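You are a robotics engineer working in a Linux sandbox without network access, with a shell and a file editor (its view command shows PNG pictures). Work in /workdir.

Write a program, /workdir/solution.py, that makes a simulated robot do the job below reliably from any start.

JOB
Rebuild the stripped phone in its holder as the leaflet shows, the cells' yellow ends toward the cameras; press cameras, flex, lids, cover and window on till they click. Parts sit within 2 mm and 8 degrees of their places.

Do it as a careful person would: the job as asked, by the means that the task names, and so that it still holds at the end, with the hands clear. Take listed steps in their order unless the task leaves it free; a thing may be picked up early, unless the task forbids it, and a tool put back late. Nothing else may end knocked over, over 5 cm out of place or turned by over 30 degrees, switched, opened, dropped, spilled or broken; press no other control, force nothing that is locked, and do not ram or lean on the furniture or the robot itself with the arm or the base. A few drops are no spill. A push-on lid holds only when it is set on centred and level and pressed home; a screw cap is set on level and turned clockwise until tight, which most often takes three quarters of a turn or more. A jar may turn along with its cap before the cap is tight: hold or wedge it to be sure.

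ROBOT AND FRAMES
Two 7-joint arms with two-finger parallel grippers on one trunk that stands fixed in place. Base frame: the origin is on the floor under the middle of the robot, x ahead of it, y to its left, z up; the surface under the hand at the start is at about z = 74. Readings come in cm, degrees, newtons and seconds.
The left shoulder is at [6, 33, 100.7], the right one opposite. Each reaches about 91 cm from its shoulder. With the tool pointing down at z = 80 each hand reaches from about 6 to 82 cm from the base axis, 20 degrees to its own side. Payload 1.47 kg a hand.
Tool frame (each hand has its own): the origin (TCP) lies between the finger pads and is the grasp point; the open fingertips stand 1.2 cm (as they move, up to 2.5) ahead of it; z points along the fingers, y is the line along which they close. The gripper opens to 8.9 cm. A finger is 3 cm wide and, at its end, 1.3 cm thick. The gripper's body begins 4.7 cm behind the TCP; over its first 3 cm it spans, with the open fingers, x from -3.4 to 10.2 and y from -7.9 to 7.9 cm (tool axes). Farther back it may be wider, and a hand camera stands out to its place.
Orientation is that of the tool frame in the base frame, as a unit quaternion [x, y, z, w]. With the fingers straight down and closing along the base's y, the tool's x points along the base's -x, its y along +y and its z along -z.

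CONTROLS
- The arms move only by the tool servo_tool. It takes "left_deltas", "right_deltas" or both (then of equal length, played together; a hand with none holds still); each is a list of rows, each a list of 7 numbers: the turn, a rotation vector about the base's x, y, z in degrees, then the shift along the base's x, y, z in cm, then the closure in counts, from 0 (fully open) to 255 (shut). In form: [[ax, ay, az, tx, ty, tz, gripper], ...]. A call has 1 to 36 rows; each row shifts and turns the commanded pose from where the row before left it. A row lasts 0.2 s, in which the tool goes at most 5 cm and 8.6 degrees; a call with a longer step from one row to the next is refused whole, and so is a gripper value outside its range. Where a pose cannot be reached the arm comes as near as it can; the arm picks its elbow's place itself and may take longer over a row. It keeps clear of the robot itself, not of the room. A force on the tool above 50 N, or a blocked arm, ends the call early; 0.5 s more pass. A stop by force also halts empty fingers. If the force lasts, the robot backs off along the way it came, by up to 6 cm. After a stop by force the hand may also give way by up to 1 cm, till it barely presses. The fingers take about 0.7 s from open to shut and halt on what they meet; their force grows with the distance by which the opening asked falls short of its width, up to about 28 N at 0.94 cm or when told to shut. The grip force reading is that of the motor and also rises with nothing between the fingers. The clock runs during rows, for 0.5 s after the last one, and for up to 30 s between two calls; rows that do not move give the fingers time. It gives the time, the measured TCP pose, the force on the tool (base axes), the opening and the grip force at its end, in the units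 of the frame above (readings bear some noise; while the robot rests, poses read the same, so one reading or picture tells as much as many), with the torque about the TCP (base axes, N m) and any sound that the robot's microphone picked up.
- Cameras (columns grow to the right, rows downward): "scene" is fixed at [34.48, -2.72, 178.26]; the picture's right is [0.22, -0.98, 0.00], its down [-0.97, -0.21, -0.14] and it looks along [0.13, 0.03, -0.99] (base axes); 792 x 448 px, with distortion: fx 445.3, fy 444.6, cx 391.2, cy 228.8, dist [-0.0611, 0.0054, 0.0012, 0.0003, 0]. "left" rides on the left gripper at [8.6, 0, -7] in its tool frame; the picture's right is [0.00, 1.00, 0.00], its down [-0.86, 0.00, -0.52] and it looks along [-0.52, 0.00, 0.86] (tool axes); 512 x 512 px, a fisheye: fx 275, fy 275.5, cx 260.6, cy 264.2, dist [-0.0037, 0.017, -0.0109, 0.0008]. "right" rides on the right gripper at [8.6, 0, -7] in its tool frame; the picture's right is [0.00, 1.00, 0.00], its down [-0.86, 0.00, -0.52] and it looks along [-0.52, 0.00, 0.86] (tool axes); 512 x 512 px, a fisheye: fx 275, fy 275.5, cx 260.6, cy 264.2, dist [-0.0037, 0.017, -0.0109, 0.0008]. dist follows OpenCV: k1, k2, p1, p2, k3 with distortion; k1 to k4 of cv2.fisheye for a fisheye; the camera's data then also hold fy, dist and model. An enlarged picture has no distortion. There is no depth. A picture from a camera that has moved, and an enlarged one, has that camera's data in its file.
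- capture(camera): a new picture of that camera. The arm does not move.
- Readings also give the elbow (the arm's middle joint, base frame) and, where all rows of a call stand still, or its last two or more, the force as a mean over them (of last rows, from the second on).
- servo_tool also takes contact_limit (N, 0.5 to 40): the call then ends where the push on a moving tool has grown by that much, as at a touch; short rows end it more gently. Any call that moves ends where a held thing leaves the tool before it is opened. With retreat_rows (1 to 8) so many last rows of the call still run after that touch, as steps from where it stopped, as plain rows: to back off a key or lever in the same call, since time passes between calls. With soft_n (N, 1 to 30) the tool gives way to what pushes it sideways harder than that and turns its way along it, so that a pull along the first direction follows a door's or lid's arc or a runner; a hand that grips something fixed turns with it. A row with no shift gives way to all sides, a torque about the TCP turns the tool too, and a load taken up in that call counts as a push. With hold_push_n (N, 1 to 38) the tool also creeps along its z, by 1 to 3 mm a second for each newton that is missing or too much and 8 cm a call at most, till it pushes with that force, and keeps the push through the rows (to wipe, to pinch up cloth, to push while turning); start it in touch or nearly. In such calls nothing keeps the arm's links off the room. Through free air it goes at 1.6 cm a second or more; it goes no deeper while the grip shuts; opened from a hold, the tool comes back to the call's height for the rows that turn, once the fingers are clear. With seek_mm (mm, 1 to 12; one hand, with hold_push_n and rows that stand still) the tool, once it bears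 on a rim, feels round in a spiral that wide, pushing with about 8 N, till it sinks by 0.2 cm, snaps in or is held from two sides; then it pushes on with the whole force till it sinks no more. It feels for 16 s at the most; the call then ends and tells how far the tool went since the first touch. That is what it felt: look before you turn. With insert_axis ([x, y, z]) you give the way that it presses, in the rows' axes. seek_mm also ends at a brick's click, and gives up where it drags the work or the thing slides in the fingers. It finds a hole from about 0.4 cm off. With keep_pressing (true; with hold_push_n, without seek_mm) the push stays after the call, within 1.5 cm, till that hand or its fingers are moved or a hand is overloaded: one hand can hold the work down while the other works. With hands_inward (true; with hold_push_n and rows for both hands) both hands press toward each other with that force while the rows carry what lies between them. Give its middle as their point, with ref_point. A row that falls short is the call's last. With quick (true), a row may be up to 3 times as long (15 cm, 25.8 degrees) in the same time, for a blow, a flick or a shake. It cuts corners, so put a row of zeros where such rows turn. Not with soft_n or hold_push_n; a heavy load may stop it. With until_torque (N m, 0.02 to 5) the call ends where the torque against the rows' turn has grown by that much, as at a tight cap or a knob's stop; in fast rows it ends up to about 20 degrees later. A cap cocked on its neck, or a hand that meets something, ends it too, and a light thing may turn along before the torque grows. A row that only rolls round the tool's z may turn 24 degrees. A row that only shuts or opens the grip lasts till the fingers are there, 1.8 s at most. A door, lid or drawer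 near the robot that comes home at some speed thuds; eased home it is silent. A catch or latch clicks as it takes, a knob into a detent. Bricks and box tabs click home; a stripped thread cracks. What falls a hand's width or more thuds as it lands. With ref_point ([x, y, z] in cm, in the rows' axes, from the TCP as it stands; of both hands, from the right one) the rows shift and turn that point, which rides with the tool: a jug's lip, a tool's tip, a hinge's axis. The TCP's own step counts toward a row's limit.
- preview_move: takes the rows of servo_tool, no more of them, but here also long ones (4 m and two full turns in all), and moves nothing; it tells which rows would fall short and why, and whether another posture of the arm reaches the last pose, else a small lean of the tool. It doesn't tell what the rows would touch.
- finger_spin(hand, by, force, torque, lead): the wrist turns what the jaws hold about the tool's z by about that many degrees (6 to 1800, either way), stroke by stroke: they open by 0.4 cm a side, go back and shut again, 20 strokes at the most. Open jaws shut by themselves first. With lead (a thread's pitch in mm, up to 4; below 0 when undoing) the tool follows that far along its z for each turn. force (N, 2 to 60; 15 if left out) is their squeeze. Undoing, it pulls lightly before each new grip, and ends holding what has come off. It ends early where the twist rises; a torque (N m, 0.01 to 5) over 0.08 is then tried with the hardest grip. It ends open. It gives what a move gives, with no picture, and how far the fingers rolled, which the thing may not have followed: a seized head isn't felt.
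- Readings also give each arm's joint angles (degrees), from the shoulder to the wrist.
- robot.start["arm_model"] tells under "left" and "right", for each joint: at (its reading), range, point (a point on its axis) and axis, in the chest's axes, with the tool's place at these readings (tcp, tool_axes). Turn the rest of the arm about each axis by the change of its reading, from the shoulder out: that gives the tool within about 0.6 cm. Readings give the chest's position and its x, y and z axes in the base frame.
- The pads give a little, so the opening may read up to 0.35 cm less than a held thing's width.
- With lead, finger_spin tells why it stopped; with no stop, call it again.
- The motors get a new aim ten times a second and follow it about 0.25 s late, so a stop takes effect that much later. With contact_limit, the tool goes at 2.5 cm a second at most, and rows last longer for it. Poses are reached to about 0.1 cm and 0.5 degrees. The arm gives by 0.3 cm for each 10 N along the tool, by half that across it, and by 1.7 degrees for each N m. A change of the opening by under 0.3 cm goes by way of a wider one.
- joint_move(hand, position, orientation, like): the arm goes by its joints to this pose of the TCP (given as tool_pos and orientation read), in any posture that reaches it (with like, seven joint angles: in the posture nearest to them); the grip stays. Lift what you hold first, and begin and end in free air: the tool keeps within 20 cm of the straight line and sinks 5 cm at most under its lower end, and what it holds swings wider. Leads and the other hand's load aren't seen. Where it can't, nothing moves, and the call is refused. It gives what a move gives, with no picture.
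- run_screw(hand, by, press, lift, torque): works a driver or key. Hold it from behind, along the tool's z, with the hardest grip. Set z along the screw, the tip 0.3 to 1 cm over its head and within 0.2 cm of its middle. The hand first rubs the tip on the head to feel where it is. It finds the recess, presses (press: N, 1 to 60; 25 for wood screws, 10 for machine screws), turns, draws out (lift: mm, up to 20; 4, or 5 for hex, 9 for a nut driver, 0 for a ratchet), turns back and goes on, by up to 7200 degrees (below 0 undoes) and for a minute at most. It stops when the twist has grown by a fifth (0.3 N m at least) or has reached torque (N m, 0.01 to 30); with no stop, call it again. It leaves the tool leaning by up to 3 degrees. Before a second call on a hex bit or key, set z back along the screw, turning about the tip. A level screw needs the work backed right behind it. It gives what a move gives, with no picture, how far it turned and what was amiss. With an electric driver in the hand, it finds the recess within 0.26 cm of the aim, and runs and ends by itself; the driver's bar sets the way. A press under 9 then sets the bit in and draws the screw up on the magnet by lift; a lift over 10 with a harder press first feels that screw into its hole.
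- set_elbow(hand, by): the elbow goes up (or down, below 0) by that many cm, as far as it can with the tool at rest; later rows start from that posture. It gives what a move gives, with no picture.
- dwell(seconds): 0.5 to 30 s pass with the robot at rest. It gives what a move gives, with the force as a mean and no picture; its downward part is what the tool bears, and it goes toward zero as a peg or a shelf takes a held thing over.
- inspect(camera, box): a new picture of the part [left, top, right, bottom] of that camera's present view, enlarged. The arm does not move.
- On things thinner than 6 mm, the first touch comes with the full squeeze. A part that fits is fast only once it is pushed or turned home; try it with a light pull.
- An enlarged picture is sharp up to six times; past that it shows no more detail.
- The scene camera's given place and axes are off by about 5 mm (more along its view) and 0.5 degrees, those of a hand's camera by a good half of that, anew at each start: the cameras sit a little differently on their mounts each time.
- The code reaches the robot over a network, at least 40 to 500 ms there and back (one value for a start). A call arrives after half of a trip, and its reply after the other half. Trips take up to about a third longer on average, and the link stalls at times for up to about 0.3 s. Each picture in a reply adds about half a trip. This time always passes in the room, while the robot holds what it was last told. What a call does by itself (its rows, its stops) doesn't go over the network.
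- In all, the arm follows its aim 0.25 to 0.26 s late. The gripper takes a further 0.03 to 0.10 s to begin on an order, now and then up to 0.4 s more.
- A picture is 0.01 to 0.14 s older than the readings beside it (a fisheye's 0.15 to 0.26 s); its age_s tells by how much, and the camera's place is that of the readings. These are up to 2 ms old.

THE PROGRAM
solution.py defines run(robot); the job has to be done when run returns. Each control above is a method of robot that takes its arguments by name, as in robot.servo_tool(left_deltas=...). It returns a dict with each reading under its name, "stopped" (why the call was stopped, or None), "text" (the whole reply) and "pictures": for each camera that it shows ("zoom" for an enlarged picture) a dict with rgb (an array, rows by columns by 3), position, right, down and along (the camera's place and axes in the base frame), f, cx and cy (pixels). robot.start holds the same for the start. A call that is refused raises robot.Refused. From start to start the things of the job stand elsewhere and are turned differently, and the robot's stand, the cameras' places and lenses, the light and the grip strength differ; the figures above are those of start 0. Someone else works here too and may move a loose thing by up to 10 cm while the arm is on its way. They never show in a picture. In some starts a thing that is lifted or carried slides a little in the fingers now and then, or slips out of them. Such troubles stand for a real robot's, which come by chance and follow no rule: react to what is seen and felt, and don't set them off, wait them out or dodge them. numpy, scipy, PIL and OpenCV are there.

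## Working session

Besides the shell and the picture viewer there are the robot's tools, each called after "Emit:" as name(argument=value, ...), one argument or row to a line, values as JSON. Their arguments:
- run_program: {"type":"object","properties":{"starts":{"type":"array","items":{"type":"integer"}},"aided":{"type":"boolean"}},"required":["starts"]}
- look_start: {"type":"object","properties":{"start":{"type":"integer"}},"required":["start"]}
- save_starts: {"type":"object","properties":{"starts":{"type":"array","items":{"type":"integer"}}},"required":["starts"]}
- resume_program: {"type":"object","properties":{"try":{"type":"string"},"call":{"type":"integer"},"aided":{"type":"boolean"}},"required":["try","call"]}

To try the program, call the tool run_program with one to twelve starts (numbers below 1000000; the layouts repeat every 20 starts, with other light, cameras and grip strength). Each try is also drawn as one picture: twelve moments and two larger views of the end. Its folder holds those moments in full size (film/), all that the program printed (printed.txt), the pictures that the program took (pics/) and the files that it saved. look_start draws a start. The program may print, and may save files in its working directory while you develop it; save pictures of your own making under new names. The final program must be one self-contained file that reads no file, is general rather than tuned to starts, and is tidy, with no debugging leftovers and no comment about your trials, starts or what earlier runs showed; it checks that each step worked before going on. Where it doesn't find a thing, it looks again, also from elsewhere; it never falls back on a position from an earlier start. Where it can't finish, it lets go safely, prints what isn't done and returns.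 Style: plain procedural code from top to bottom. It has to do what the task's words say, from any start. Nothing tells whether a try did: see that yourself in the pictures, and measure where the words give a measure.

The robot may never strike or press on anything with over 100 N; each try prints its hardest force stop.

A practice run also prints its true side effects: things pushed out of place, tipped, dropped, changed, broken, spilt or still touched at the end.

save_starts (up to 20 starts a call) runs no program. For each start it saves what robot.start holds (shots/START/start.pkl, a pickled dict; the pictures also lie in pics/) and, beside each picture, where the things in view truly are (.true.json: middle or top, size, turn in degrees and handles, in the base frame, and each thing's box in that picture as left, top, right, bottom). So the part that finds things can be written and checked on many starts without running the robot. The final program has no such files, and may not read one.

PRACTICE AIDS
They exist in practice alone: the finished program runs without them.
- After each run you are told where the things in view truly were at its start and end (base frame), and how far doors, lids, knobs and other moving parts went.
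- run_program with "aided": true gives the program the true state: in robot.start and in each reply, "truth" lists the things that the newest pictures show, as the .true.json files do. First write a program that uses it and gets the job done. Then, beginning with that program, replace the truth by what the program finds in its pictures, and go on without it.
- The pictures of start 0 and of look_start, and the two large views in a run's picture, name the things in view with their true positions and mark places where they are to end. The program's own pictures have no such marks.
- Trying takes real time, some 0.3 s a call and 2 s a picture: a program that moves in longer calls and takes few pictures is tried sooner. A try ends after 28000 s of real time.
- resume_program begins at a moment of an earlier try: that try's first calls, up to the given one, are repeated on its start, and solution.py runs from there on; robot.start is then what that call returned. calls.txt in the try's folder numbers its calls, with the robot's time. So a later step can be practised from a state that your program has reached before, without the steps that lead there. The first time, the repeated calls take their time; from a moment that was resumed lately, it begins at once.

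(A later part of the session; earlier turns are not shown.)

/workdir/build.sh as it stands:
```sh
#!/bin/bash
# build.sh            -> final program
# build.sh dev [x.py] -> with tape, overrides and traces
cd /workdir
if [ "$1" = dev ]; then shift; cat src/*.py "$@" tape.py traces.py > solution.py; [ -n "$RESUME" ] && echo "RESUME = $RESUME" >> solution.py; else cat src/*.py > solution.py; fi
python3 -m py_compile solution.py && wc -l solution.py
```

```bash
cd /workdir && cat src/i_place.py src/j_run.py; cat exp8.py; cat tape.py traces.py
```

```text
# ---------------------------------------------------------------------------------------------
# Fitting a part
# ---------------------------------------------------------------------------------------------

def sight_held(job, hand, name, held):
    """From one view of both, the held part's pose in the phone's frame, how far it has slid in
    the fingers, and how well the view bears that out."""
    model = MODELS[name]
    view = look_at(job, hand, apply(hand["aim"] @ held, UP * 0.2), model["radius"] + 2.2)
    pose, score = track([view], name, view["hand"] @ held, (0.1, 0.1, 0.03, 1, 1, 1))
    phone, share = sight_phone(job, view, solids_of(model["blocks"], pose, 0.06))
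    return inverse(phone) @ pose, np.linalg.norm((pose - view["hand"] @ held)[:3, 3]), min(score, share)


def clearance(job, seat, plan):
    """How high over its seat the part can be moved about without touching anything."""
    thing = dict(name=SEATS[seat][0], pose=seat_pose(job, seat))
    points = np.r_[footprint(thing, 0.2), footprint(thing, 0.0) / 2 + middle_of(thing) / 2]
    return max(top_under(points, obstacles(job), 0.0) - thing["pose"][2, 3], plan["gap"]) + 0.22


def clicked(job, seat):
    return seat in CLICKING and job["clicks"] > 0


def line_up(job, hand, seat, target, held):
    """Bring the held part to a pose in the phone's frame. Gives whether it is still well held."""
    name = SEATS[seat][0]
    for attempt in range(8):
        if clicked(job, seat):
            break
        seen, slid, score = sight_held(job, hand, name, held)
        if slid > 0.15 or score < 0.4 or not holding(hand):
            return False
        miss = job["holder"][:3, :3] @ (target - seen)[:3, 3]
        twist = wrap(yaw_of(target) - yaw_of(seen)) * (period_of(name) > 1)
        worst = np.abs(miss[:2]).max() + np.radians(abs(twist)) * MODELS[name]["radius"] / 2
        if worst < 0.045 + 0.008 * attempt and score > 0.6 - 0.05 * attempt:
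            break
        lean = turn(np.r_[0.2 * np.cos(2.4 * attempt), 0.2 * np.sin(2.4 * attempt), 0])
        part = apply(hand["aim"] @ held, NONE)
        axes = lean @ turn(UP * (yaw_of(hand["aim"]) + twist))
        move(job, hand, pose_at(part + miss * (0.85, 0.85, 0.5) - axes @ held[:3, 3], axes=axes))
    return True


def put_in(job, seat, plan, held):
    """Carry the held part to its seat, line it up and set it down. Gives whether that was done."""
    hand, name = plan["hand"], SEATS[seat][0]
    yaw = plan["put"]["yaw"] + (yaw_of(held) if period_of(name) == 1 else -plan["take"]["yaw"])
    clear = clearance(job, seat, plan)
    target = pose_at(np.add(SEATS[seat][1], UP * clear), yaw)
    goal = job["holder"] @ target @ inverse(held)
    goal = pose_at(goal[:3, 3], yaw_of(goal))
    if travel(job, hand, above(job, goal)) or move(job, hand, goal, step=0.5, contact_limit=4)["stopped"] and not holding(hand):
        return False
    for attempt in range(4):
        if not line_up(job, hand, seat, target, held):
            return False
        start = hand["aim"]
        move(job, hand, shifted(start, -UP * (clear + 0.3)), step=0.08, contact_limit=3)
        if clicked(job, seat):
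            break
        seen, _, _ = sight_held(job, hand, name, held)
        sunk = seen[2, 3] - SEATS[seat][1][2] < 0.05
        if sunk or attempt == 3 or np.abs((seen - target)[:2, 3]).max() < 0.085 + 0.01 * attempt:
            break
        move(job, hand, shifted(start, job["holder"][:3, :3] @ (target - seen)[:3, 3] * (0.5, 0.5, 0)))
    let_go(job, hand)
    return True


def sight_seated(job, hand, seat):
    """The part's pose in the frame of its seat, from a slanting view and a steep one, and how
    well they bear that out."""
    name, place = SEATS[seat][0], seat_pose(job, seat)
    model, others = MODELS[name], phone_solids(job, -0.02)
    rise(job, hand, OPENING)
    views = [look_at(job, hand, place[:3, 3], model["radius"] + 2.2)]
    views += second_view(job, hand, views[0], place[:3, 3], model["radius"] + 2.2)
    for view in views:
        back = job["holder"] @ inverse(sight_phone(job, view, solids_of(model["blocks"], place, 0.25))[0])
        view["pose"] = back @ view["pose"]
    edges = model["edges"][model["edges"][:, 0, 2] > 0.3]
    shifts = [NONE, UP * 0.13, *(turn(UP * yaw) @ (far, 0, 0.15) for yaw in range(0, 360, 45) for far in (0.2, 0.45))]
    pose, share = fit_among(views, edges, model["blocks"], place, (0.3, 0.3, 0.3, 6, 6, 4), others, shifts)
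    return inverse(place) @ pose, share


def settle(job, seat):
    """Slide the part into its seat if it rides on a wall, and press it home where the job asks
    for that or it stands proud. Gives whether it sits; a part that clicks must have been heard to."""
    name, place, presses = SEATS[seat][0], seat_pose(job, seat), 0
    spots = (0, 0.4, -0.4) if MODELS[name]["radius"] > 3.5 else (0,)
    for _ in range(6):
        if not clicked(job, seat):
            off, share = sight_seated(job, job["busy"], seat)
            miss, twist = np.hypot(*off[:2, 3]), abs(wrap(yaw_of(off), period_of(name)))
            if share < 0.5 or miss > 0.8 or twist > 15:
                return False
            level = off[2, 3] < 0.085 and highest_corner(name, off) < 0.15 and tilt_of(off) < 6.5
            if seat not in CLICKING and miss < 0.12 and twist < 5 and level:
                return True
            if miss > 0.12:
                away = job["holder"][:3, :3] @ off[:3, 3] * (1, 1, 0)
                press(job, top_of(name, shifted(place, away)), phone_solids(job), 3, -away)
                continue
        presses += 1
        for spot in spots:
            press(job, top_of(name, place, spot), phone_solids(job), min(12 * presses, 25))
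        if clicked(job, seat):
            return True
    return False


# ---------------------------------------------------------------------------------------------
# The job
# ---------------------------------------------------------------------------------------------

def look_closely(job, thing, seat=None):
    """Measure the thing from over its likely grip, or else from near by. Gives whether it is there."""
    plan = (seat and thing["name"] in FALLEN and plan_fitting(job, thing, seat)) or plan_taking(job, thing)
    choices = [(hand, pose) for hand in job["hands"] for pose in viewpoints(job, hand, middle_of(thing))]
    if plan:
        choices.insert(0, (plan["hand"], above(job, hand_at(plan["take"], 0.4))))
    for hand, pose in choices:
        if not travel(job, hand, pose):
            return measure(job, hand, thing)
    forget(job, thing)
    return False


def confirm(job, seat, least):
    """The best sighting of the seat's part that a close look bears out, or None."""
    while True:
        thing = next((thing for thing in believed(job) if part_of(thing) == SEATS[seat][0] and thing["score"] > least), None)
        if thing is None or look_closely(job, thing, seat):
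            return thing
        job["missed"] = middle_of(thing)


def views_by_distance(job, point):
    def distance(choice):
        return np.linalg.norm(apply(choice[1], CAMERA[:3, 3])[:2] - point[:2]) + 6 * (choice[0] is not job["busy"])

    return sorted(survey_poses(job), key=distance)


def spread_out(job):
    """Lay aside every part that leans or lies on something, the highest first, and look at what
    was under it."""
    for _ in range(12):
        for thing in believed(job):
            doubtful = thing["name"] == "cover" or thing["score"] < 0.5 or crowded(job, thing)
            if doubtful and thing["name"] != "rest" and "flat" not in thing:
                look_closely(job, thing)
        raised = [thing for thing in believed(job) if not thing.get("flat", True)]
        if not raised:
            return
        thing = max(raised, key=lambda thing: middle_of(thing)[2])
        place = middle_of(thing)
        for other in believed(job):
            if other is not thing and np.linalg.norm(middle_of(other) - place) < MODELS[thing["name"]]["radius"] + 4:
                other.pop("flat", None)
        set_aside(job, thing)
        glance(job, *views_by_distance(job, place)[0])


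def locate(job, seat):
    """Find the seat's part: where it was seen, else from one view after another, else under the cover."""
    thing = confirm(job, seat, 0.3)
    for hand, pose in views_by_distance(job, job["missed"]):
        if thing is None:
            glance(job, hand, pose)
            thing = confirm(job, seat, 0.3)
    thing = thing or confirm(job, seat, 0.15)
    cover = None if thing or "cover" not in wanted(job) else confirm(job, "cover", 0.4)
    if cover:
        place = middle_of(cover)
        set_aside(job, cover)
        glance(job, *views_by_distance(job, place)[0])
        thing = confirm(job, seat, 0.15)
    return thing


def fetch_and_fit(job, thing, seat, plan):
    """Take the part to its seat as planned. Gives whether it sits."""
    hand = plan["hand"]
    held = take(job, thing, plan)
    if held is None:
        let_go(job, hand)
        return False
    clear_sightings(job, thing)
    job["clicks"] = 0
    placed = put_in(job, seat, plan, held)
    if placed and settle(job, seat):
        return True
    if holding(hand):
        lay_down(job, hand, thing, held)
    else:
        look_for(job, thing["name"], (seat_pose(job, seat) if placed else hand["aim"])[:3, 3])
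    return False


def install(job, seat):
    """Find the seat's part, lay it right way up where there is room if need be, and fit it.
    Gives whether it sits."""
    part = SEATS[seat][0]
    for _ in range(16):
        thing = locate(job, seat)
        if thing is None and part in job["lost"]:
            break
        if thing is None:
            look_for(job, part, job["holder"][:3, 3])
        elif thing["name"] != part:
            roll_over(job, thing)
        elif not thing["flat"] or (plan := plan_fitting(job, thing, seat)) is None:
            set_aside(job, thing)
        elif fetch_and_fit(job, thing, seat, plan):
            return True
    return False


def prepare(job):
    """Find the holder, measure both cameras on it, and look over the table."""
    right, left = job["hands"]
    park(job, left)
    job["holder"] = find_holder(job, right)
    seen = calibrate(job, right)
    park(job, right)
    find_holder(job, left)
    holder = mean_pose(seen + calibrate(job, left))
    job.update(holder=pose_at(holder[:3, 3], yaw_of(holder)), missed=holder[:3, 3])
    survey(job)


def withdraw(job):
    """Set down whatever the busy hand still holds, and take the hand away from the work."""
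    hand = job["busy"]
    if hand is None or job["holder"] is None:
        return
    if holding(hand):
        move(job, hand, at_height(hand["aim"], table_level(job) + 1.5), step=0.3, contact_limit=3)
        let_go(job, hand)
    park(job, hand)


def run(robot):
    hands = [new_hand(robot.start, name) for name in ("right", "left")]
    job = dict(robot=robot, hands=hands, busy=None, holder=None, filled=[], loose=[], lost=set(), failed=[], clicks=0)
    try:
        prepare(job)
        spread_out(job)
        for seat in SEATS:
            if not install(job, seat):
                raise RuntimeError(f"the {seat} could not be fitted")
            job["filled"].append(seat)
    except (RuntimeError, robot.Refused) as trouble:
        print(f"Stopped: {trouble}. Not done:", ", ".join(seat for seat in SEATS if seat not in job["filled"]))
    withdraw(job)

# let chosen parts fall over the phone, once each, to practise finding them again
_put_in, _dropped = put_in, set()
def put_in(job, seat, plan, held):
    start = job['robot'].start
    key = int(abs(start['left_joint angles'][0]) * 10 + abs(start['left_joint angles'][1]) * 10 + abs(start['right_joint angles'][0]) * 10)
    k = list(SEATS).index(seat)
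    if (k + key) % 3 or seat in _dropped:
        return _put_in(job, seat, plan, held)
    _dropped.add(seat)
    rng = np.random.default_rng(key + k)
    hand, name = plan["hand"], SEATS[seat][0]
    yaw = plan["put"]["yaw"] + (yaw_of(held) if period_of(name) == 1 else -plan["take"]["yaw"])
    goal = job["holder"] @ pose_at(np.add(SEATS[seat][1], 0) * (0.5, 0.5, 1) + (rng.uniform(-4, 4), rng.uniform(-4, 4), 0), yaw + rng.uniform(-30, 30)) @ inverse(held)
    goal = above(job, pose_at(goal[:3, 3], yaw_of(goal)))
    if not within_reach(job, hand, goal) or travel(job, hand, goal):
        return _put_in(job, seat, plan, held)
    move(job, hand, width=width_of(hand) + 0.5, rest=4)
    say('#%d DROP' % len(_T.log), seat, (goal @ held - job['holder'])[:2, 3])
    return False


# ======== development only: logging, tracing, replay ========
import pickle as _pk, time as _tm, os as _os, glob as _gl, json as _js, sys as _sy
np.set_printoptions(precision=2, suppress=True, linewidth=220)
_OUT = []
def say(*a):
    _OUT.append(' '.join(str(x) for x in a))
def P(p):
    return None if p is None else '%s y%.1f t%.1f' % (p[:3, 3].round(2), yaw_of(p), tilt_of(p))
class EndOfTape(Exception): pass
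class Tape:
    def __init__(s, robot, old=None, upto=None):
        s.robot, s.log, s.old = robot, [], None
        if old:
            D = _pk.load(open(old + '/tape.pkl', 'rb')); s.old = D['log'][:upto]; s.start = D['start']
        else:
            s.start = robot.start
        s.Refused = robot.Refused if robot else ValueError
    def __getattr__(s, name):
        def call(**kw):
            n = len(s.log)
            if s.old is not None and n < len(s.old):
                e = s.old[n]
                if e['name'] != name: raise EndOfTape('diverged at %d: %s for %s' % (n, name, e['name']))
                s.log.append(e); r = dict(e['r'])
                if 'refused' in r: raise s.Refused(r['refused'])
                r['pictures'] = {k: dict(p, rgb=cv2.imdecode(p['rgb'], 1)) for k, p in r['pictures'].items()}
            else:
                if s.robot is None: raise EndOfTape('end')
                try: r = getattr(s.robot, name)(**kw)
                except s.Refused as x:
                    s.log.append(dict(name=name, kw=kw, r=dict(refused=str(x)))); say('   #%d REFUSED' % (n + 1), name, str(x)[:100], kw.get('hand'), np.round(kw.get('position', 0), 1), np.round(kw.get('like', 0))); raise
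                keep = dict(r, pictures={k: dict(p, rgb=cv2.imencode('.jpg' if _JPG else '.png', p['rgb'], [cv2.IMWRITE_JPEG_QUALITY, 98])[1]) for k, p in r.get('pictures', {}).items()})
                s.log.append(dict(name=name, kw=kw, r=keep))
            extra = [l for l in r['text'].split('\n') if not l.startswith(('t:', 'left_', 'right_', 'chest')) and 'joints allow a turn' not in l and ' so far: ' not in l and not l.startswith('head pan')]
            extra = [l.replace('the force on the tool changed by as much as was asked; the commanded pose now lies on the row\'s line, as far along as the tool got', 'TOUCH').replace(' (right hand)', '').replace(' (left hand)', '') for l in extra]
            if extra and name != 'inspect' and extra[-1].split(': ')[-1] != 'TOUCH' or 'heard' in r['text']: say('   #%d' % (n + 1), name, ' | '.join(extra)[:260])
            if 't' in r: s.last = r
            return r
        return call
_JPG = False
def trace(name, show):
    f = globals()[name]
    def g(*a, **k):
        r = f(*a, **k)
        try: say('#%d %s' % (len(_T.log), name), show(r, *a))
        except Exception as x: say(name, 'trace error', repr(x))
        return r
    globals()[name] = g
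def main(robot, old=None, upto=None):
    global _T
    _T = Tape(robot, old, upto); t0 = _tm.process_time()
    try: _run(_T)
    except EndOfTape as x:
        import traceback; say('END', x, [f.name for f in traceback.extract_tb(x.__traceback__)][2:])
    except Exception:
        import traceback; say(traceback.format_exc()); print(traceback.format_exc()[-600:])
    say('cpu %.0f calls %d t %.0f' % (_tm.process_time() - t0, len(_T.log), _T.last['t']))
    if robot is not None:
        st = dict(_T.start, pictures={k: dict(p, rgb=p['rgb'] if k != 'scene' else None) for k, p in _T.start['pictures'].items()})
        _pk.dump(dict(log=_T.log, start=st), open('tape.pkl', 'wb')); open('trace.txt', 'w').write('\n'.join(_OUT) + '\n'); print(_OUT[-1])
_run = run
RESUME = None
def run(robot):
    main(robot, *(RESUME or ()))
def TH(t): return '%s %.2f %s' % (t['name'], t['score'], middle_of(t)[:2].round(1))
def PL(r): return r and '%s take %d put %s off %.2f w %.1f room %.2f/%.2f depth %.2f gap %.2f lean %d slant %.0f' % (r['hand']['name'], r['take']['yaw'], r.get('put', {}).get('yaw'), r['take']['offset'], r['take']['width'], r['take']['room'], r.get('put', {}).get('room', 0), r['depth'], r.get('gap', 0), r['take']['lean'], np.degrees(r['take']['slant']))
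LONG = {'cell':'battery cell','motor':'vibration motor','flex':'flex bridge','copper lid':'copper shield lid','cover':'teal back cover','window':'camera window'}
def TR(part):
    T = [t for t in _T.last.get('truth', []) if part in t['name'] or LONG.get(part) == t['name']]
    return ' '.join('TRUE %s top %.2f y%d t%d' % (t['centre'], t['foot_top_z'][1] if 'foot_top_z' in t else 0, t.get('yaw', 0) + 90, t.get('tilt', 0)) for t in T)
_FITS = []
def _keep(name):
    f = globals()[name]
    def g(job, view, name_, *a):
        r = f(job, view, name_, *a); w = name_[len(PART_OF[name_]):].split()
        _FITS.append('%s%s %.2f z%.1f t%.0f' % ('' if name == 'lying_flat' else '2', w[-1] if w else 'up', r[1], r[0][2, 3] - 74, tilt_of(r[0]))); return r
    globals()[name] = g
_keep('lying_flat'); _keep('lying_anyhow')
def _fits():
    s = ', '.join(_FITS); _FITS.clear(); return s
trace('calibrate', lambda r, job, hand: '%s %s %s | %s' % (hand['name'], (hand['mount'] - CAMERA)[:3, 3], turn_of(hand['mount'] @ inverse(CAMERA)), [P(p) for p in r]))
trace('survey', lambda r, job: 'holder %s ' % P(job['holder']) + '; '.join(TH(t) for t in believed(job)))
trace('glance', lambda r, job, hand, pose: P(pose))
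trace('measure', lambda r, job, hand, thing: '%s %s %s %s | %s %s' % (r, thing['name'], P(thing['pose']), 'flat' if thing.get('flat') else 'raised', _fits(), TR(part_of(thing))))
trace('take', lambda r, job, thing, plan: '%s %s => %s w %.2f' % (thing['name'], PL(plan), P(r), _T.last[plan['hand']['name'] + '_width']) + ('' if r is None else ' depth %.2f' % (r[2, 3] + MODELS[thing['name']]['height'] + tip_drop(plan['take']['width']))))
trace('lay_down', lambda r, job, hand, thing, held, *a: '%s %s' % (thing['name'], P(hand['aim'])))
trace('look_for', lambda r, job, part, point: '%s %s: %s %s' % (part, point, '; '.join(TH(t) + ' z%.1f' % (t['pose'][2, 3] - 74) for t in [t for t in job['loose'] if part_of(t) == part][:3]), TR(part)))
trace('roll_over', lambda r, job, thing: TH(thing))
trace('sight_held', lambda r, job, hand, name, held: '%s slid %.2f %.2f' % (P(shifted(r[0], -min((np.array(v[1]) for v in SEATS.values() if v[0] == name), key=lambda p: np.linalg.norm(p - r[0][:3, 3])))), r[1], r[2]))
trace('sight_seated', lambda r, job, hand, seat: '%s %s %.2f' % (seat, P(r[0]), r[1]))
trace('press', lambda r, job, spot, solids, force, drag=None: '%s %d drag %s clicks %d' % ((spot - job['holder'])[:2, 3], force, drag, job['clicks']))
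trace('settle', lambda r, job, seat: 'SETTLED %s %s' % (seat, r))
trace('slide_clear', lambda r, job, thing: TH(thing))
```

```bash
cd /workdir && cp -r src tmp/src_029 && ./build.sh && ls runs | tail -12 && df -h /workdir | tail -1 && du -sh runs
```

```text
1900 solution.py
026_start76
026_start78
026_start79
027_start46
027_start79
028_start46
029_start60
029_start63
029_start65
029_start68
029_start72
029_start74
/dev/vda        252G  3.2G   79G   4% /
1.4G	runs
```

Emit:
run_program(
  starts=[104,113],
)

```text
start 104: the program ran to its end; ended at 932 s after 568 calls; force stops 0; side effects: none; picture: runs/030_start104/film.png
truly, at the start (base frame, cm): battery cell middle [38.7, 11.7, 74.3], turned -6.0 degrees; battery cell middle [46.5, 11.7, 74.3], turned 147.0 degrees; earpiece middle [39.6, -13.7, 74.3], turned -166.0 degrees; main board middle [46.5, -17.7, 74.3], turned -167.0 degrees; usb board middle [25.1, -13.9, 74.3], turned 101.0 degrees; loudspeaker middle [24.7, -2.4, 74.3], turned 93.0 degrees; vibration motor middle [32.6, -20.4, 74.3], turned 69.0 degrees; front camera middle [33.9, 6.5, 74.3], turned -25.0 degrees; wide camera middle [25.3, 7.4, 74.4], turned -4.0 degrees; zoom camera middle [54.1, 17.7, 74.4], turned 175.0 degrees; flex bridge middle [58.1, -16.7, 74.3], turned 84.0 degrees; copper shield lid middle [35.2, 17.3, 74.2], turned -10.0 degrees; speaker lid middle [51.9, -20.9, 74.2], turned -81.0 degrees; teal back cover middle [32.2, -32.3, 74.5], turned 120.0 degrees; camera window middle [34.4, -16.0, 74.2], turned 25.0 degrees; parts rest middle [53.5, -5.0, 74.5], turned -90.0 degrees
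truly, at the end (base frame, cm): battery cell middle [37.6, -3.6, 76.9], turned -90.0 degrees; battery cell middle [37.6, -6.4, 76.9], turned -90.0 degrees; earpiece middle [44.1, -5.2, 76.9], turned 90.0 degrees; main board middle [42.0, -5.9, 76.9], turned -90.0 degrees; usb board middle [33.5, -4.9, 76.9], turned -90.0 degrees; loudspeaker middle [33.5, -6.8, 76.9], turned 90.0 degrees; vibration motor middle [33.3, -3.0, 76.9], turned 25.0 degrees; front camera middle [44.1, -7.0, 76.9], turned -180.0 degrees; wide camera middle [43.8, -3.2, 77.0], turned -90.0 degrees; zoom camera middle [42.1, -3.2, 77.0], turned 91.0 degrees; flex bridge middle [37.5, -5.0, 77.1], turned -89.0 degrees; copper shield lid middle [42.2, -6.2, 77.1], turned 88.0 degrees; speaker lid middle [33.5, -6.8, 77.1], turned -90.0 degrees; teal back cover middle [38.5, -5.0, 77.1], turned -90.0 degrees; camera window middle [43.0, -3.2, 77.6], turned 89.0 degrees; laminating mould middle [33.0, 57.5, 76.6], turned -90.0 degrees

start 113: the program ran to its end; ended at 1205 s after 676 calls; force stops 0; side effects: none; picture: runs/030_start113/film.png
truly, at the start (base frame, cm): battery cell middle [26.7, 25.4, 74.3], turned -85.0 degrees; battery cell middle [24.5, 2.1, 74.3], turned 52.0 degrees; earpiece middle [51.7, 5.4, 74.3], turned 105.0 degrees; main board middle [35.6, -18.4, 74.3], turned 22.0 degrees; usb board middle [34.9, 13.3, 74.6], turned -9.0 degrees; loudspeaker middle [39.1, 7.4, 74.3], turned 134.0 degrees; vibration motor middle [47.9, 4.7, 74.3], turned -117.0 degrees; front camera middle [43.9, 21.9, 74.3], turned 97.0 degrees; wide camera middle [39.4, 25.6, 74.4], turned -135.0 degrees; zoom camera middle [43.4, 3.3, 74.4], turned -31.0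 degrees; flex bridge middle [50.4, 11.8, 74.3], turned -25.0 degrees; copper shield lid middle [60.2, 2.3, 74.2], turned -159.0 degrees; speaker lid middle [33.2, 12.8, 74.2], turned 81.0 degrees; teal back cover middle [49.8, -28.7, 74.5], turned 15.0 degrees; camera window middle [45.0, 17.2, 74.2], turned -160.0 degrees; parts rest middle [53.5, -5.0, 74.5], turned -90.0 degrees
truly, at the end (base frame, cm): battery cell middle [37.6, -6.4, 76.9], turned -90.0 degrees; battery cell middle [37.5, -3.6, 76.9], turned -90.0 degrees; earpiece middle [44.1, -5.2, 76.9], turned 90.0 degrees; main board middle [41.9, -5.9, 76.9], turned -90.0 degrees; usb board middle [33.5, -4.8, 76.9], turned -90.0 degrees; loudspeaker middle [33.4, -6.8, 76.9], turned 90.0 degrees; wide camera middle [43.8, -3.2, 77.0], turned 1.0 degrees; zoom camera middle [42.1, -3.2, 77.0], turned -88.0 degrees; flex bridge middle [37.5, -5.0, 77.1], turned -90.0 degrees; copper shield lid middle [42.1, -6.2, 77.1], turned 91.0 degrees; speaker lid middle [33.4, -6.8, 77.1], turned 90.0 degrees; teal back cover middle [38.5, -5.0, 77.1], turned -90.0 degrees; camera window middle [43.0, -3.2, 77.6], turned -90.0 degrees; laminating mould middle [33.0, 57.5, 76.6], turned -90.0 degrees; cover glass middle [51.3, 56.5, 75.2], turned -92.0 degrees; bare display middle [51.3, 65.5, 75.2], turned -88.0 degrees
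```

View /workdir/runs/030_start113/film.png

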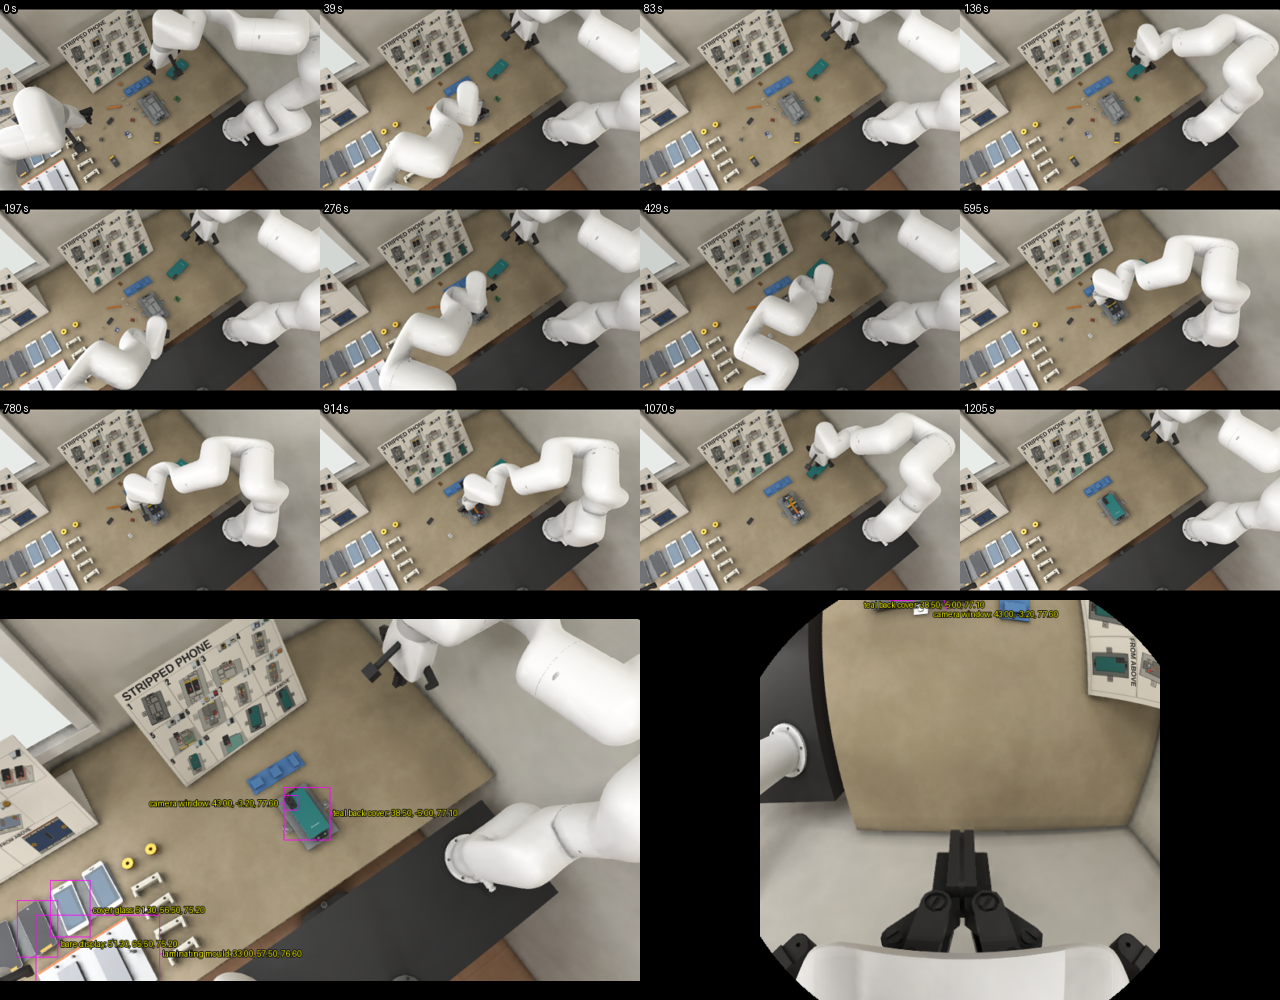

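```bash
cd /workdir && ls runs/030_start113 runs/030_start113/film; cat runs/030_start113/printed.txt; tail -5 runs/030_start113/calls.txt; grep -c snap runs/030_start113/calls.txt; cat summ.py
```

```text
runs/030_start113:
calls.txt
film
film.png
pics
printed.txt
solution.py

runs/030_start113/film:
00_0s.png
01_39s.png
02_83s.png
03_136s.png
04_197s.png
05_276s.png
06_429s.png
07_595s.png
08_780s.png
09_914s.png
10_1070s.png
11_1205s.png
672 1194.5 s servo_tool
673 1199.4 s servo_tool
674 1200.5 s servo_tool
675 1201.6 s joint_move
676 1205.1 s joint_move
0
import sys,glob,re
for d in sorted(glob.glob('runs/%s_start*'%sys.argv[1]),key=lambda d:int(d.split('start')[1])):
    try: T=open(d+'/trace.txt').read().split('\n')
    except Exception: print(d,'no trace'); continue
    ok=sum('SETTLED' in l and 'True' in l for l in T)
    ev=[]
    for l in T:
        n=l.split()[0] if l.strip() else ''
        if 'SETTLED' in l and 'False' in l: ev.append(n+' UNSETTLED '+' '.join(l.split()[3:-1]))
        elif 'left the tool' in l: ev.append(n+' slip')
        elif ' take ' in l and '=> None' in l: ev.append(n+' takefail '+l.split()[2])
        elif 'lay_down' in l: ev.append(n+' aside '+l.split()[2])
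        elif re.search(r'drag \[',l): ev.append(n+' drag '+l.split()[2])
        elif 'REFUSED' in l: ev.append('refused')
        elif 'leant' in l or 'hardest' in l or 'above' in l or 'blocked' in l: ev.append(l.strip()[:110])
        elif 'Traceback' in l: ev.append('TRACEBACK')
        elif ' look_for ' in l: ev.append(n+' search '+l.split()[2])
        elif 'roll_over' in l or 'shove' in l: ev.append(n+' roll '+' '.join(re.match(r'\S+ \S+ ([a-z ]+)',l)[1].split()))
    print(d[5:],'ok',ok,T[-2],'|',open(d+'/printed.txt').read()[:90].replace('\n',' ') if ok<15 else '','; '.join(ev)[:700])
```

```bash
cd /workdir && for f in runs/02[1-8]_start*/trace.txt; do grep -H -A3 "left the tool" $f | grep -v "^--" | sed 's/runs\///; s/trace.txt//' | cut -c1-170 | grep -v glance; done | head -70; ls runs/029_start63 runs/029_start60
```

```text
021_start8/:   #179 joint_move stopped: the held thing left the tool; the commanded pose is now the measured one
021_start8/-#185 lying_flat earpiece 0.79 [47.6  1.7] -> [47.49  1.71 74.07] y41.2 t0.0 0.97
021_start8/-#193 take earpiece right take 90 put 270 off -0.22 w 0.8 room 0.50/0.29 depth 0.45 gap 0.16 lean 0 slant 0 => [ 0.29  0.   -2.52] y-89.9 t0.3 w 0.80 depth 0.4
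022_start46/:   #76 servo_tool stopped in row 1: the held thing left the tool; the commanded pose is now the measured one
022_start46/-#80 lay_down speaker lid 0.95 [ 50.5 -18.7]
022_start46/-#88 lying_flat cell 0.79 [41.3 19.6] -> [41.16 19.43 74.02] y130.2 t0.5 0.93
022_start47/:   #677 servo_tool stopped in row 2: the held thing left the tool; the commanded pose is now the measured one
022_start47/-#680 things_on_phone 
022_start47/-#687 lying_flat cover 0.44 [ 45.  -37.4] -> [ 44.81 -37.49  74.05] y-43.6 t0.2 0.94
022_start50/:   #137 joint_move stopped: the held thing left the tool; the commanded pose is now the measured one
022_start50/-#139 things_on_phone cell 0.41 [47.3 -8.1]
022_start50/-#142 lying_flat cell 0.41 [47.3 -8.1] -> [47.26 -8.09 75.33] y-179.7 t8.9 0.00
022_start50/-#144 lying_anyhow cell 2 views -> [47.   -8.5  75.85] y-180.0 t8.7 0.54
022_start53/:   #169 joint_move stopped: the held thing left the tool; the commanded pose is now the measured one
022_start53/-#175 things_on_phone 
023_start0/:   #150 servo_tool stopped in row 3: the held thing left the tool; the commanded pose is now the measured one
023_start0/-#150 take speaker lid right take 180 put None off 0.00 w 1.7 room 0.33/0.00 depth 0.35 gap 0.00 lean 0 slant 1 => None w 1.26
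023_start0/-#156 lying_flat speaker lid 1.70 [49.5  9.1] -> [49.49  8.97 74.19] y48.1 t0.0 0.95
023_start0/-#158 lying_anyhow speaker lid 2 views -> [49.46  8.99 74.17] y48.0 t0.5 0.86
023_start0/:   #212 servo_tool stopped in row 14: the held thing left the tool; the commanded pose is now the measured one
023_start0/-OVER 219 speaker lid [{'centre': [39.2, -4.9, 74.2], 'size': [1.7, 2.2, 0.4], 'yaw': 58.0, 'tilt': 0, 'foot_top_z': [74.0, 74.4]}]
023_start0/-SEEN speaker lid upside down 0.91 [39.3 -4.9] z74.23; speaker lid on its side 0.70 [39.6 -4.3] z72.57; speaker lid on its end 0.68 [40.1 -5.4] z72.64; speaker
023_start0/-#222 lying_flat speaker lid upside down 0.95 [39.3 -4.9] -> [39.3  -4.81 74.18] y147.9 t0.2 0.96
023_start1/:   #329 servo_tool stopped in row 2: the held thing left the tool; the commanded pose is now the measured one
023_start1/-#331 lay_down False zoom camera upside down 1.99 [ 31.5 -26.2]
023_start1/-#336 lying_flat zoom camera upside down 1.99 [ 31.5 -26.2] -> [ 31.47 -26.19  74.06] y59.7 t0.1 0.99
023_start1/-AT 336 zoom camera upside down [ 31.47 -26.19  73.98] y59.7 t0.0 True [{'centre': [41.7, -43.3, 74.5], 'size': [5.9, 12.8, 1.0], 'yaw': -105.0, 'tilt': 0, 'fo
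023_start13/:   #250 servo_tool stopped in row 8: the held thing left the tool; the commanded pose is now the measured one
023_start13/-#250 take motor right take 150 put None off -0.81 w 1.1 room 0.50/0.00 depth 0.50 gap 0.00 lean 68 slant 0 => None w 0.54
023_start13/-   #253 servo_tool right hand out of reach, approached as far as the arm can: row 2 (row 2: the arm would meet the other arm; short by 0.4 cm and 0.0 degrees
023_start13/-OVER 259 motor [{'centre': [32.1, 6.5, 74.3], 'size': [1.1, 1.1, 0.5], 'yaw': -177.0, 'tilt': 0, 'foot_top_z': [74.0, 74.5]}]
024_start0/:   #88 servo_tool stopped in row 10: the held thing left the tool; the commanded pose is now the measured one
024_start0/-#96 look_for copper lid [40.67  7.03 74.  ]: copper lid 0.88 [40.1  7.1] z-0.0; copper lid 0.24 [ 65.  -14.3] z0.2; copper lid 0.19 [49.4  9. ] z-0.2 TRUE [40
024_start0/-#96 lay_down copper lid [ 45. -34. 104.] y-90.0 t0.0
024_start4/:   #103 servo_tool stopped in row 1: the held thing left the tool; the commanded pose is now the measured one
024_start4/-#109 look_for flex [ 43.4  -24.92  74.27]: flex upside down 0.71 [ 46.1 -29.6] z-0.5 TRUE [45.8, -29.0, 74.3] top 74.50 y120 t180
024_start4/-#109 roll_over flex 1.99 [ 43.4 -24.9]
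026_start42/:   #583 joint_move stopped: the held thing left the tool; the commanded pose is now the measured one
026_start42/-#588 look_for cover [44.45  8.04 81.51]: cover 0.64 [45.   8.2] z0.1 TRUE [45.0, 8.2, 74.5] top 75.00 y-76 t0
026_start42/-#592 measure True cover [44.93  8.08 73.99] y-76.3 t0.0 flat | up 0.88 z0.0 t0, down 0.33 z0.1 t0, 2up 0.72 z-0.0 t1, 2down 0.39 z0.1 t3 TRUE [45.0, 8.2, 74.
026_start46/:   #117 joint_move stopped: the held thing left the tool; the commanded pose is now the measured one
026_start46/-#125 look_for cell [40.44  5.99 74.01]: cell 0.64 [49.4  0.4] z-0.1; cell on its side 0.22 [41.7 -4.3] z0.2; cell upside down 0.20 [45.  -4.2] z-0.1 TRUE [38
026_start46/-#125 lay_down cell [ 45. -34. 104.] y-90.0 t0.0
026_start64/:   #79 servo_tool stopped in row 2: the held thing left the tool; the commanded pose is now the measured one
026_start64/-#84 look_for cell [38.58 11.77 81.55]: cell 0.66 [46.6 11.7] z-0.2; cell 0.62 [38.5 11.7] z1.0 TRUE [38.5, 11.8, 74.3] top 74.50 y100 t0 TRUE [46.5, 11.7, 74
026_start64/-#88 measure True cell [46.5  11.8  74.03] y-123.4 t0.0 flat | up 0.90 z-0.1 t0, down 0.92 z-0.2 t1, side 0.51 z-0.0 t0, 2up 0.75 z-0.1 t1, 2down 0.78 z-0.1 t
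026_start64/:   #127 servo_tool stopped in row 2: the held thing left the tool; the commanded pose is now the measured one
026_start64/-#130 look_for cell [38.48 11.86 81.67]: cell 0.61 [38.4 11.6] z1.0 TRUE [38.5, 11.8, 74.3] top 74.50 y100 t0 TRUE [37.5, -3.6, 76.9] top 77.10 y0 t0
026_start64/-#137 measure True cell [38.43 11.73 74.03] y100.7 t0.0 flat | up 0.92 z-0.0 t1, down 0.91 z-0.0 t1, side 0.41 z-0.1 t1, 2up 0.82 z-0.1 t2, 2down 0.85 z-0.0 t
027_start46/:   #422 joint_move stopped: the held thing left the tool; the commanded pose is now the measured one
027_start46/-#426 look_for flex [ 53.26 -24.41  73.99]: flex 0.74 [ 53.2 -25.4] z-0.3 TRUE [53.3, -25.4, 74.3] top 74.50 y-84 t0
027_start46/-#426 lay_down flex [ 53.26 -15.81  93.99] y90.0 t0.0
runs/029_start60:
calls.txt
film.png
printed.txt
solution.py
trace.txt

runs/029_start63:
calls.txt
film.png
printed.txt
solution.py
trace.txt
```

```bash
cd /workdir && cat rp.py calls.py pics.py ed.py ex10.py; python3 summ.py 029 | cut -c1-420
```

```text
# replay a run with hooks:  exec(open('rp.py').read()); rp(dir, own=True, hooks=...)
import sys,os
def rp(d,own=True,upto=None,setup=None):
    G={}
    exec(compile(open(d+'/solution.py' if own else '/workdir/solution.py').read(),'solution.py','exec'),G)
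    G['VIEWS']=[]
    f=G['picture_of']
    def pic(job,hand,box):
        v=f(job,hand,box); G['JOB']=job; G['VIEWS'].append((len(G['_T'].log),dict(v,rgb=v['rgb'].clip(0,255).astype('u1'),aim=hand['aim'].copy(),name=hand['name'],filled=list(job['filled'])))); return v
    G['picture_of']=pic
    if setup: setup(G)
    G['main'](None,d,upto)
    G['V']={n:v for n,v in G['VIEWS']}
    return G
import pickle,sys,numpy as np
np.set_printoptions(precision=2,suppress=True,linewidth=200)
L=pickle.load(open(sys.argv[1]+'/tape.pkl','rb'))['log']
for n in range(int(sys.argv[2]),int(sys.argv[3])+1):
    e=L[n-1]; r=e['r']; kw=e['kw']
    if 'refused' in r: print(n,e['name'],'refused'); continue
    if e['name']=='servo_tool':
        h='left' if 'left_deltas' in kw else 'right'; d=np.array(kw[h+'_deltas'])
        print(n,h[0],'servo',len(d),d[:,3:6].sum(0),'ask %.2f'%(8.89*(1-d[-1,6]/255)),'t %.1f'%r['t'],np.array(r[h+'_tool_pos']),'w',r[h+'_width'],'F',r[h+'_wrist_force'],r[h+'_finger_force'],'STOP' if r['stopped'] else '',r.get('heard') or '')
    elif e['name']=='joint_move':
        h=kw['hand']; print(n,h[0],'joint',np.array(kw['position']),'t %.1f'%r['t'],np.array(r[h+'_tool_pos']),'w',r[h+'_width'],str(r['stopped'])[:30] if r['stopped'] else '',r.get('heard') or '')
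    else: print(n,e['name'])
# pics.py run size n1 n2 ... : the taped pictures of those calls (turned so that the fingers are on top)
import pickle,sys,cv2,numpy as np
ims=[];size=int(sys.argv[1])
for a in sys.argv[2:]:
    if a.startswith('0'): L=pickle.load(open('runs/'+a+'/tape.pkl','rb'))['log']; nm=a[9:]; continue
    n=int(a)
    while L[n-1]['name']!='inspect': n-=1
    im=cv2.imdecode(L[n-1]['r']['pictures']['zoom']['rgb'],1)[::-1,::-1,::-1]
    im=cv2.resize(im,(size,size),interpolation=cv2.INTER_AREA); cv2.putText(im,'%s #%d'%(nm,n),(3,14),0,.5,(0,255,255),1); ims.append(im)
k=min(len(ims),1700//size)
while len(ims)%k: ims.append(ims[0]*0)
cv2.imwrite('tmp/m.png',np.vstack([np.hstack(ims[i:i+k]) for i in range(0,len(ims),k)]))
def sub(p, old, new):
    p='/workdir/src/'+p+'.py' if '/' not in p else p
    s=open(p).read(); assert s.count(old)==1, (p, old, s.count(old)); open(p,'w').write(s.replace(old,new))
def between(p, start, end, new):
    p='/workdir/src/'+p+'.py'
    s=open(p).read(); a=s.index(start); b=s.index(end,a+1) if end else len(s); open(p,'w').write(s[:a]+new+s[b:])
import sys,re
d,a,b=sys.argv[1],int(sys.argv[2]),int(sys.argv[3])
for l in open('runs/'+d+'/trace.txt'):
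    l=l.strip(); m=re.match(r'#(\d+)',l)
    if not m or not a<=int(m[1])<=b: continue
    if ' glance ' in l or 'calibrate' in l or ' survey ' in l or 'sight_held' in l or ' roll_over ' in l: continue
    l=re.sub(r'\s+',' ',l).replace('[ ','[').replace(' ]',']').replace('measure True ','M ').replace('measure False','M NO')
    if ' take ' in l: l=re.sub(r' put \S+','',l); l=re.sub(r'=> \[.*?\] y\S+ t\S+','=> ok',l)
    if 'TRUE' in l:
        head,*T=l.split(' TRUE '); m=re.search(r'\[(\S+) (\S+)',head); x,y=float(m[1]),float(m[2].rstrip(']'))
        T.sort(key=lambda t:(float(t[1:].split(',')[0])-x)**2+(float(t.split(',')[1])-y)**2); l=head+' T'+T[0].replace(',','').replace('top ','')
    if ', 2up' in l: l=l[:l.index('|')+1]+l[l.index(', 2up')+1:]
    print(l[:int(sys.argv[4]) if len(sys.argv)>4 else 200])
029_start60 ok 15 cpu 263 calls 962 t 1695 |  #76 takefail copper; #165 search front; #310 search main; #328 aside main; #444 search motor; #467 aside motor; #617 search speaker; #637 aside speaker; #793 search window; #805 drag [; #805 roll window upside down; #825 aside window; #825 roll window upside down; #840 takefail window; #848 search window; #848 roll window upside down; #869 aside window; #869 roll window u
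029_start63 ok 13 cpu 886 calls 1605 t 3387 | Stopped: the cover could not be fitted. Not done: cover, window cpu 886 calls 1605 t 3387  #106 takefail cell; #175 aside cover; #179 search cell; #306 takefail cell; #320 takefail cell; #455 drag [-0.87; #467 takefail cell; #594 takefail cell; #609 drag [-0.57; #621 takefail cell; #636 takefail cell; #639 roll cell upside down; #659 aside cell; #659 roll cell upside down
029_start65 ok 15 cpu 252 calls 963 t 1558 |  #104 takefail cell; refused; #166 search front; #192 aside front; #192 roll front camera on its side; #225 search front; #225 roll front camera on its side; #258 search front; #258 roll front camera upside down; #307 takefail earpiece; #404 search main; #425 aside main; #425 roll main board upside down; #457 search main; #457 roll main board upside down; #566 search motor
029_start68 ok 15 cpu 315 calls 924 t 1913 |  #100 slip; #105 search cell; #160 search front; #262 aside front; #371 search main; #476 search motor; #488 takefail motor; #502 slip; #502 takefail motor; #516 drag [-5.19; #528 takefail motor; #542 drag [-5.2; #554 drag [-5.2; #566 drag [-5.24; #585 aside motor; #585 roll motor on its side; #619 search motor; #619 roll motor on its side; #736 search speaker; #861 search
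029_start72 ok 15 cpu 348 calls 906 t 1673 |  #96 aside speaker; #113 aside copper; #139 search cell; #210 slip; #214 search cell; #214 aside cell; #296 search earpiece; #315 aside earpiece; #315 roll earpiece on its side; #346 search earpiece; #346 roll earpiece on its side; #367 aside earpiece; #367 roll earpiece upside down; #400 search earpiece; #400 roll earpiece upside down; #434 search earpiece; #434 roll earp
029_start74 ok 0 cpu 327 calls 640 t 1264 | Stopped: the left cell could not be fitted. Not done: left cell, right cell, front camera, #90 search cell; #169 drag [-0.83; #178 UNSETTLED left cell; #183 search cell; #220 aside cell; #257 drag [-1.2; #268 drag [-0.89; #279 drag [-1.03; #298 drag [-0.89; #308 drag [-0.89; #308 UNSETTLED left cell; #313 search cell; #337 aside cell; #392 drag [-0.71; #396 UNSETTLED left c
```

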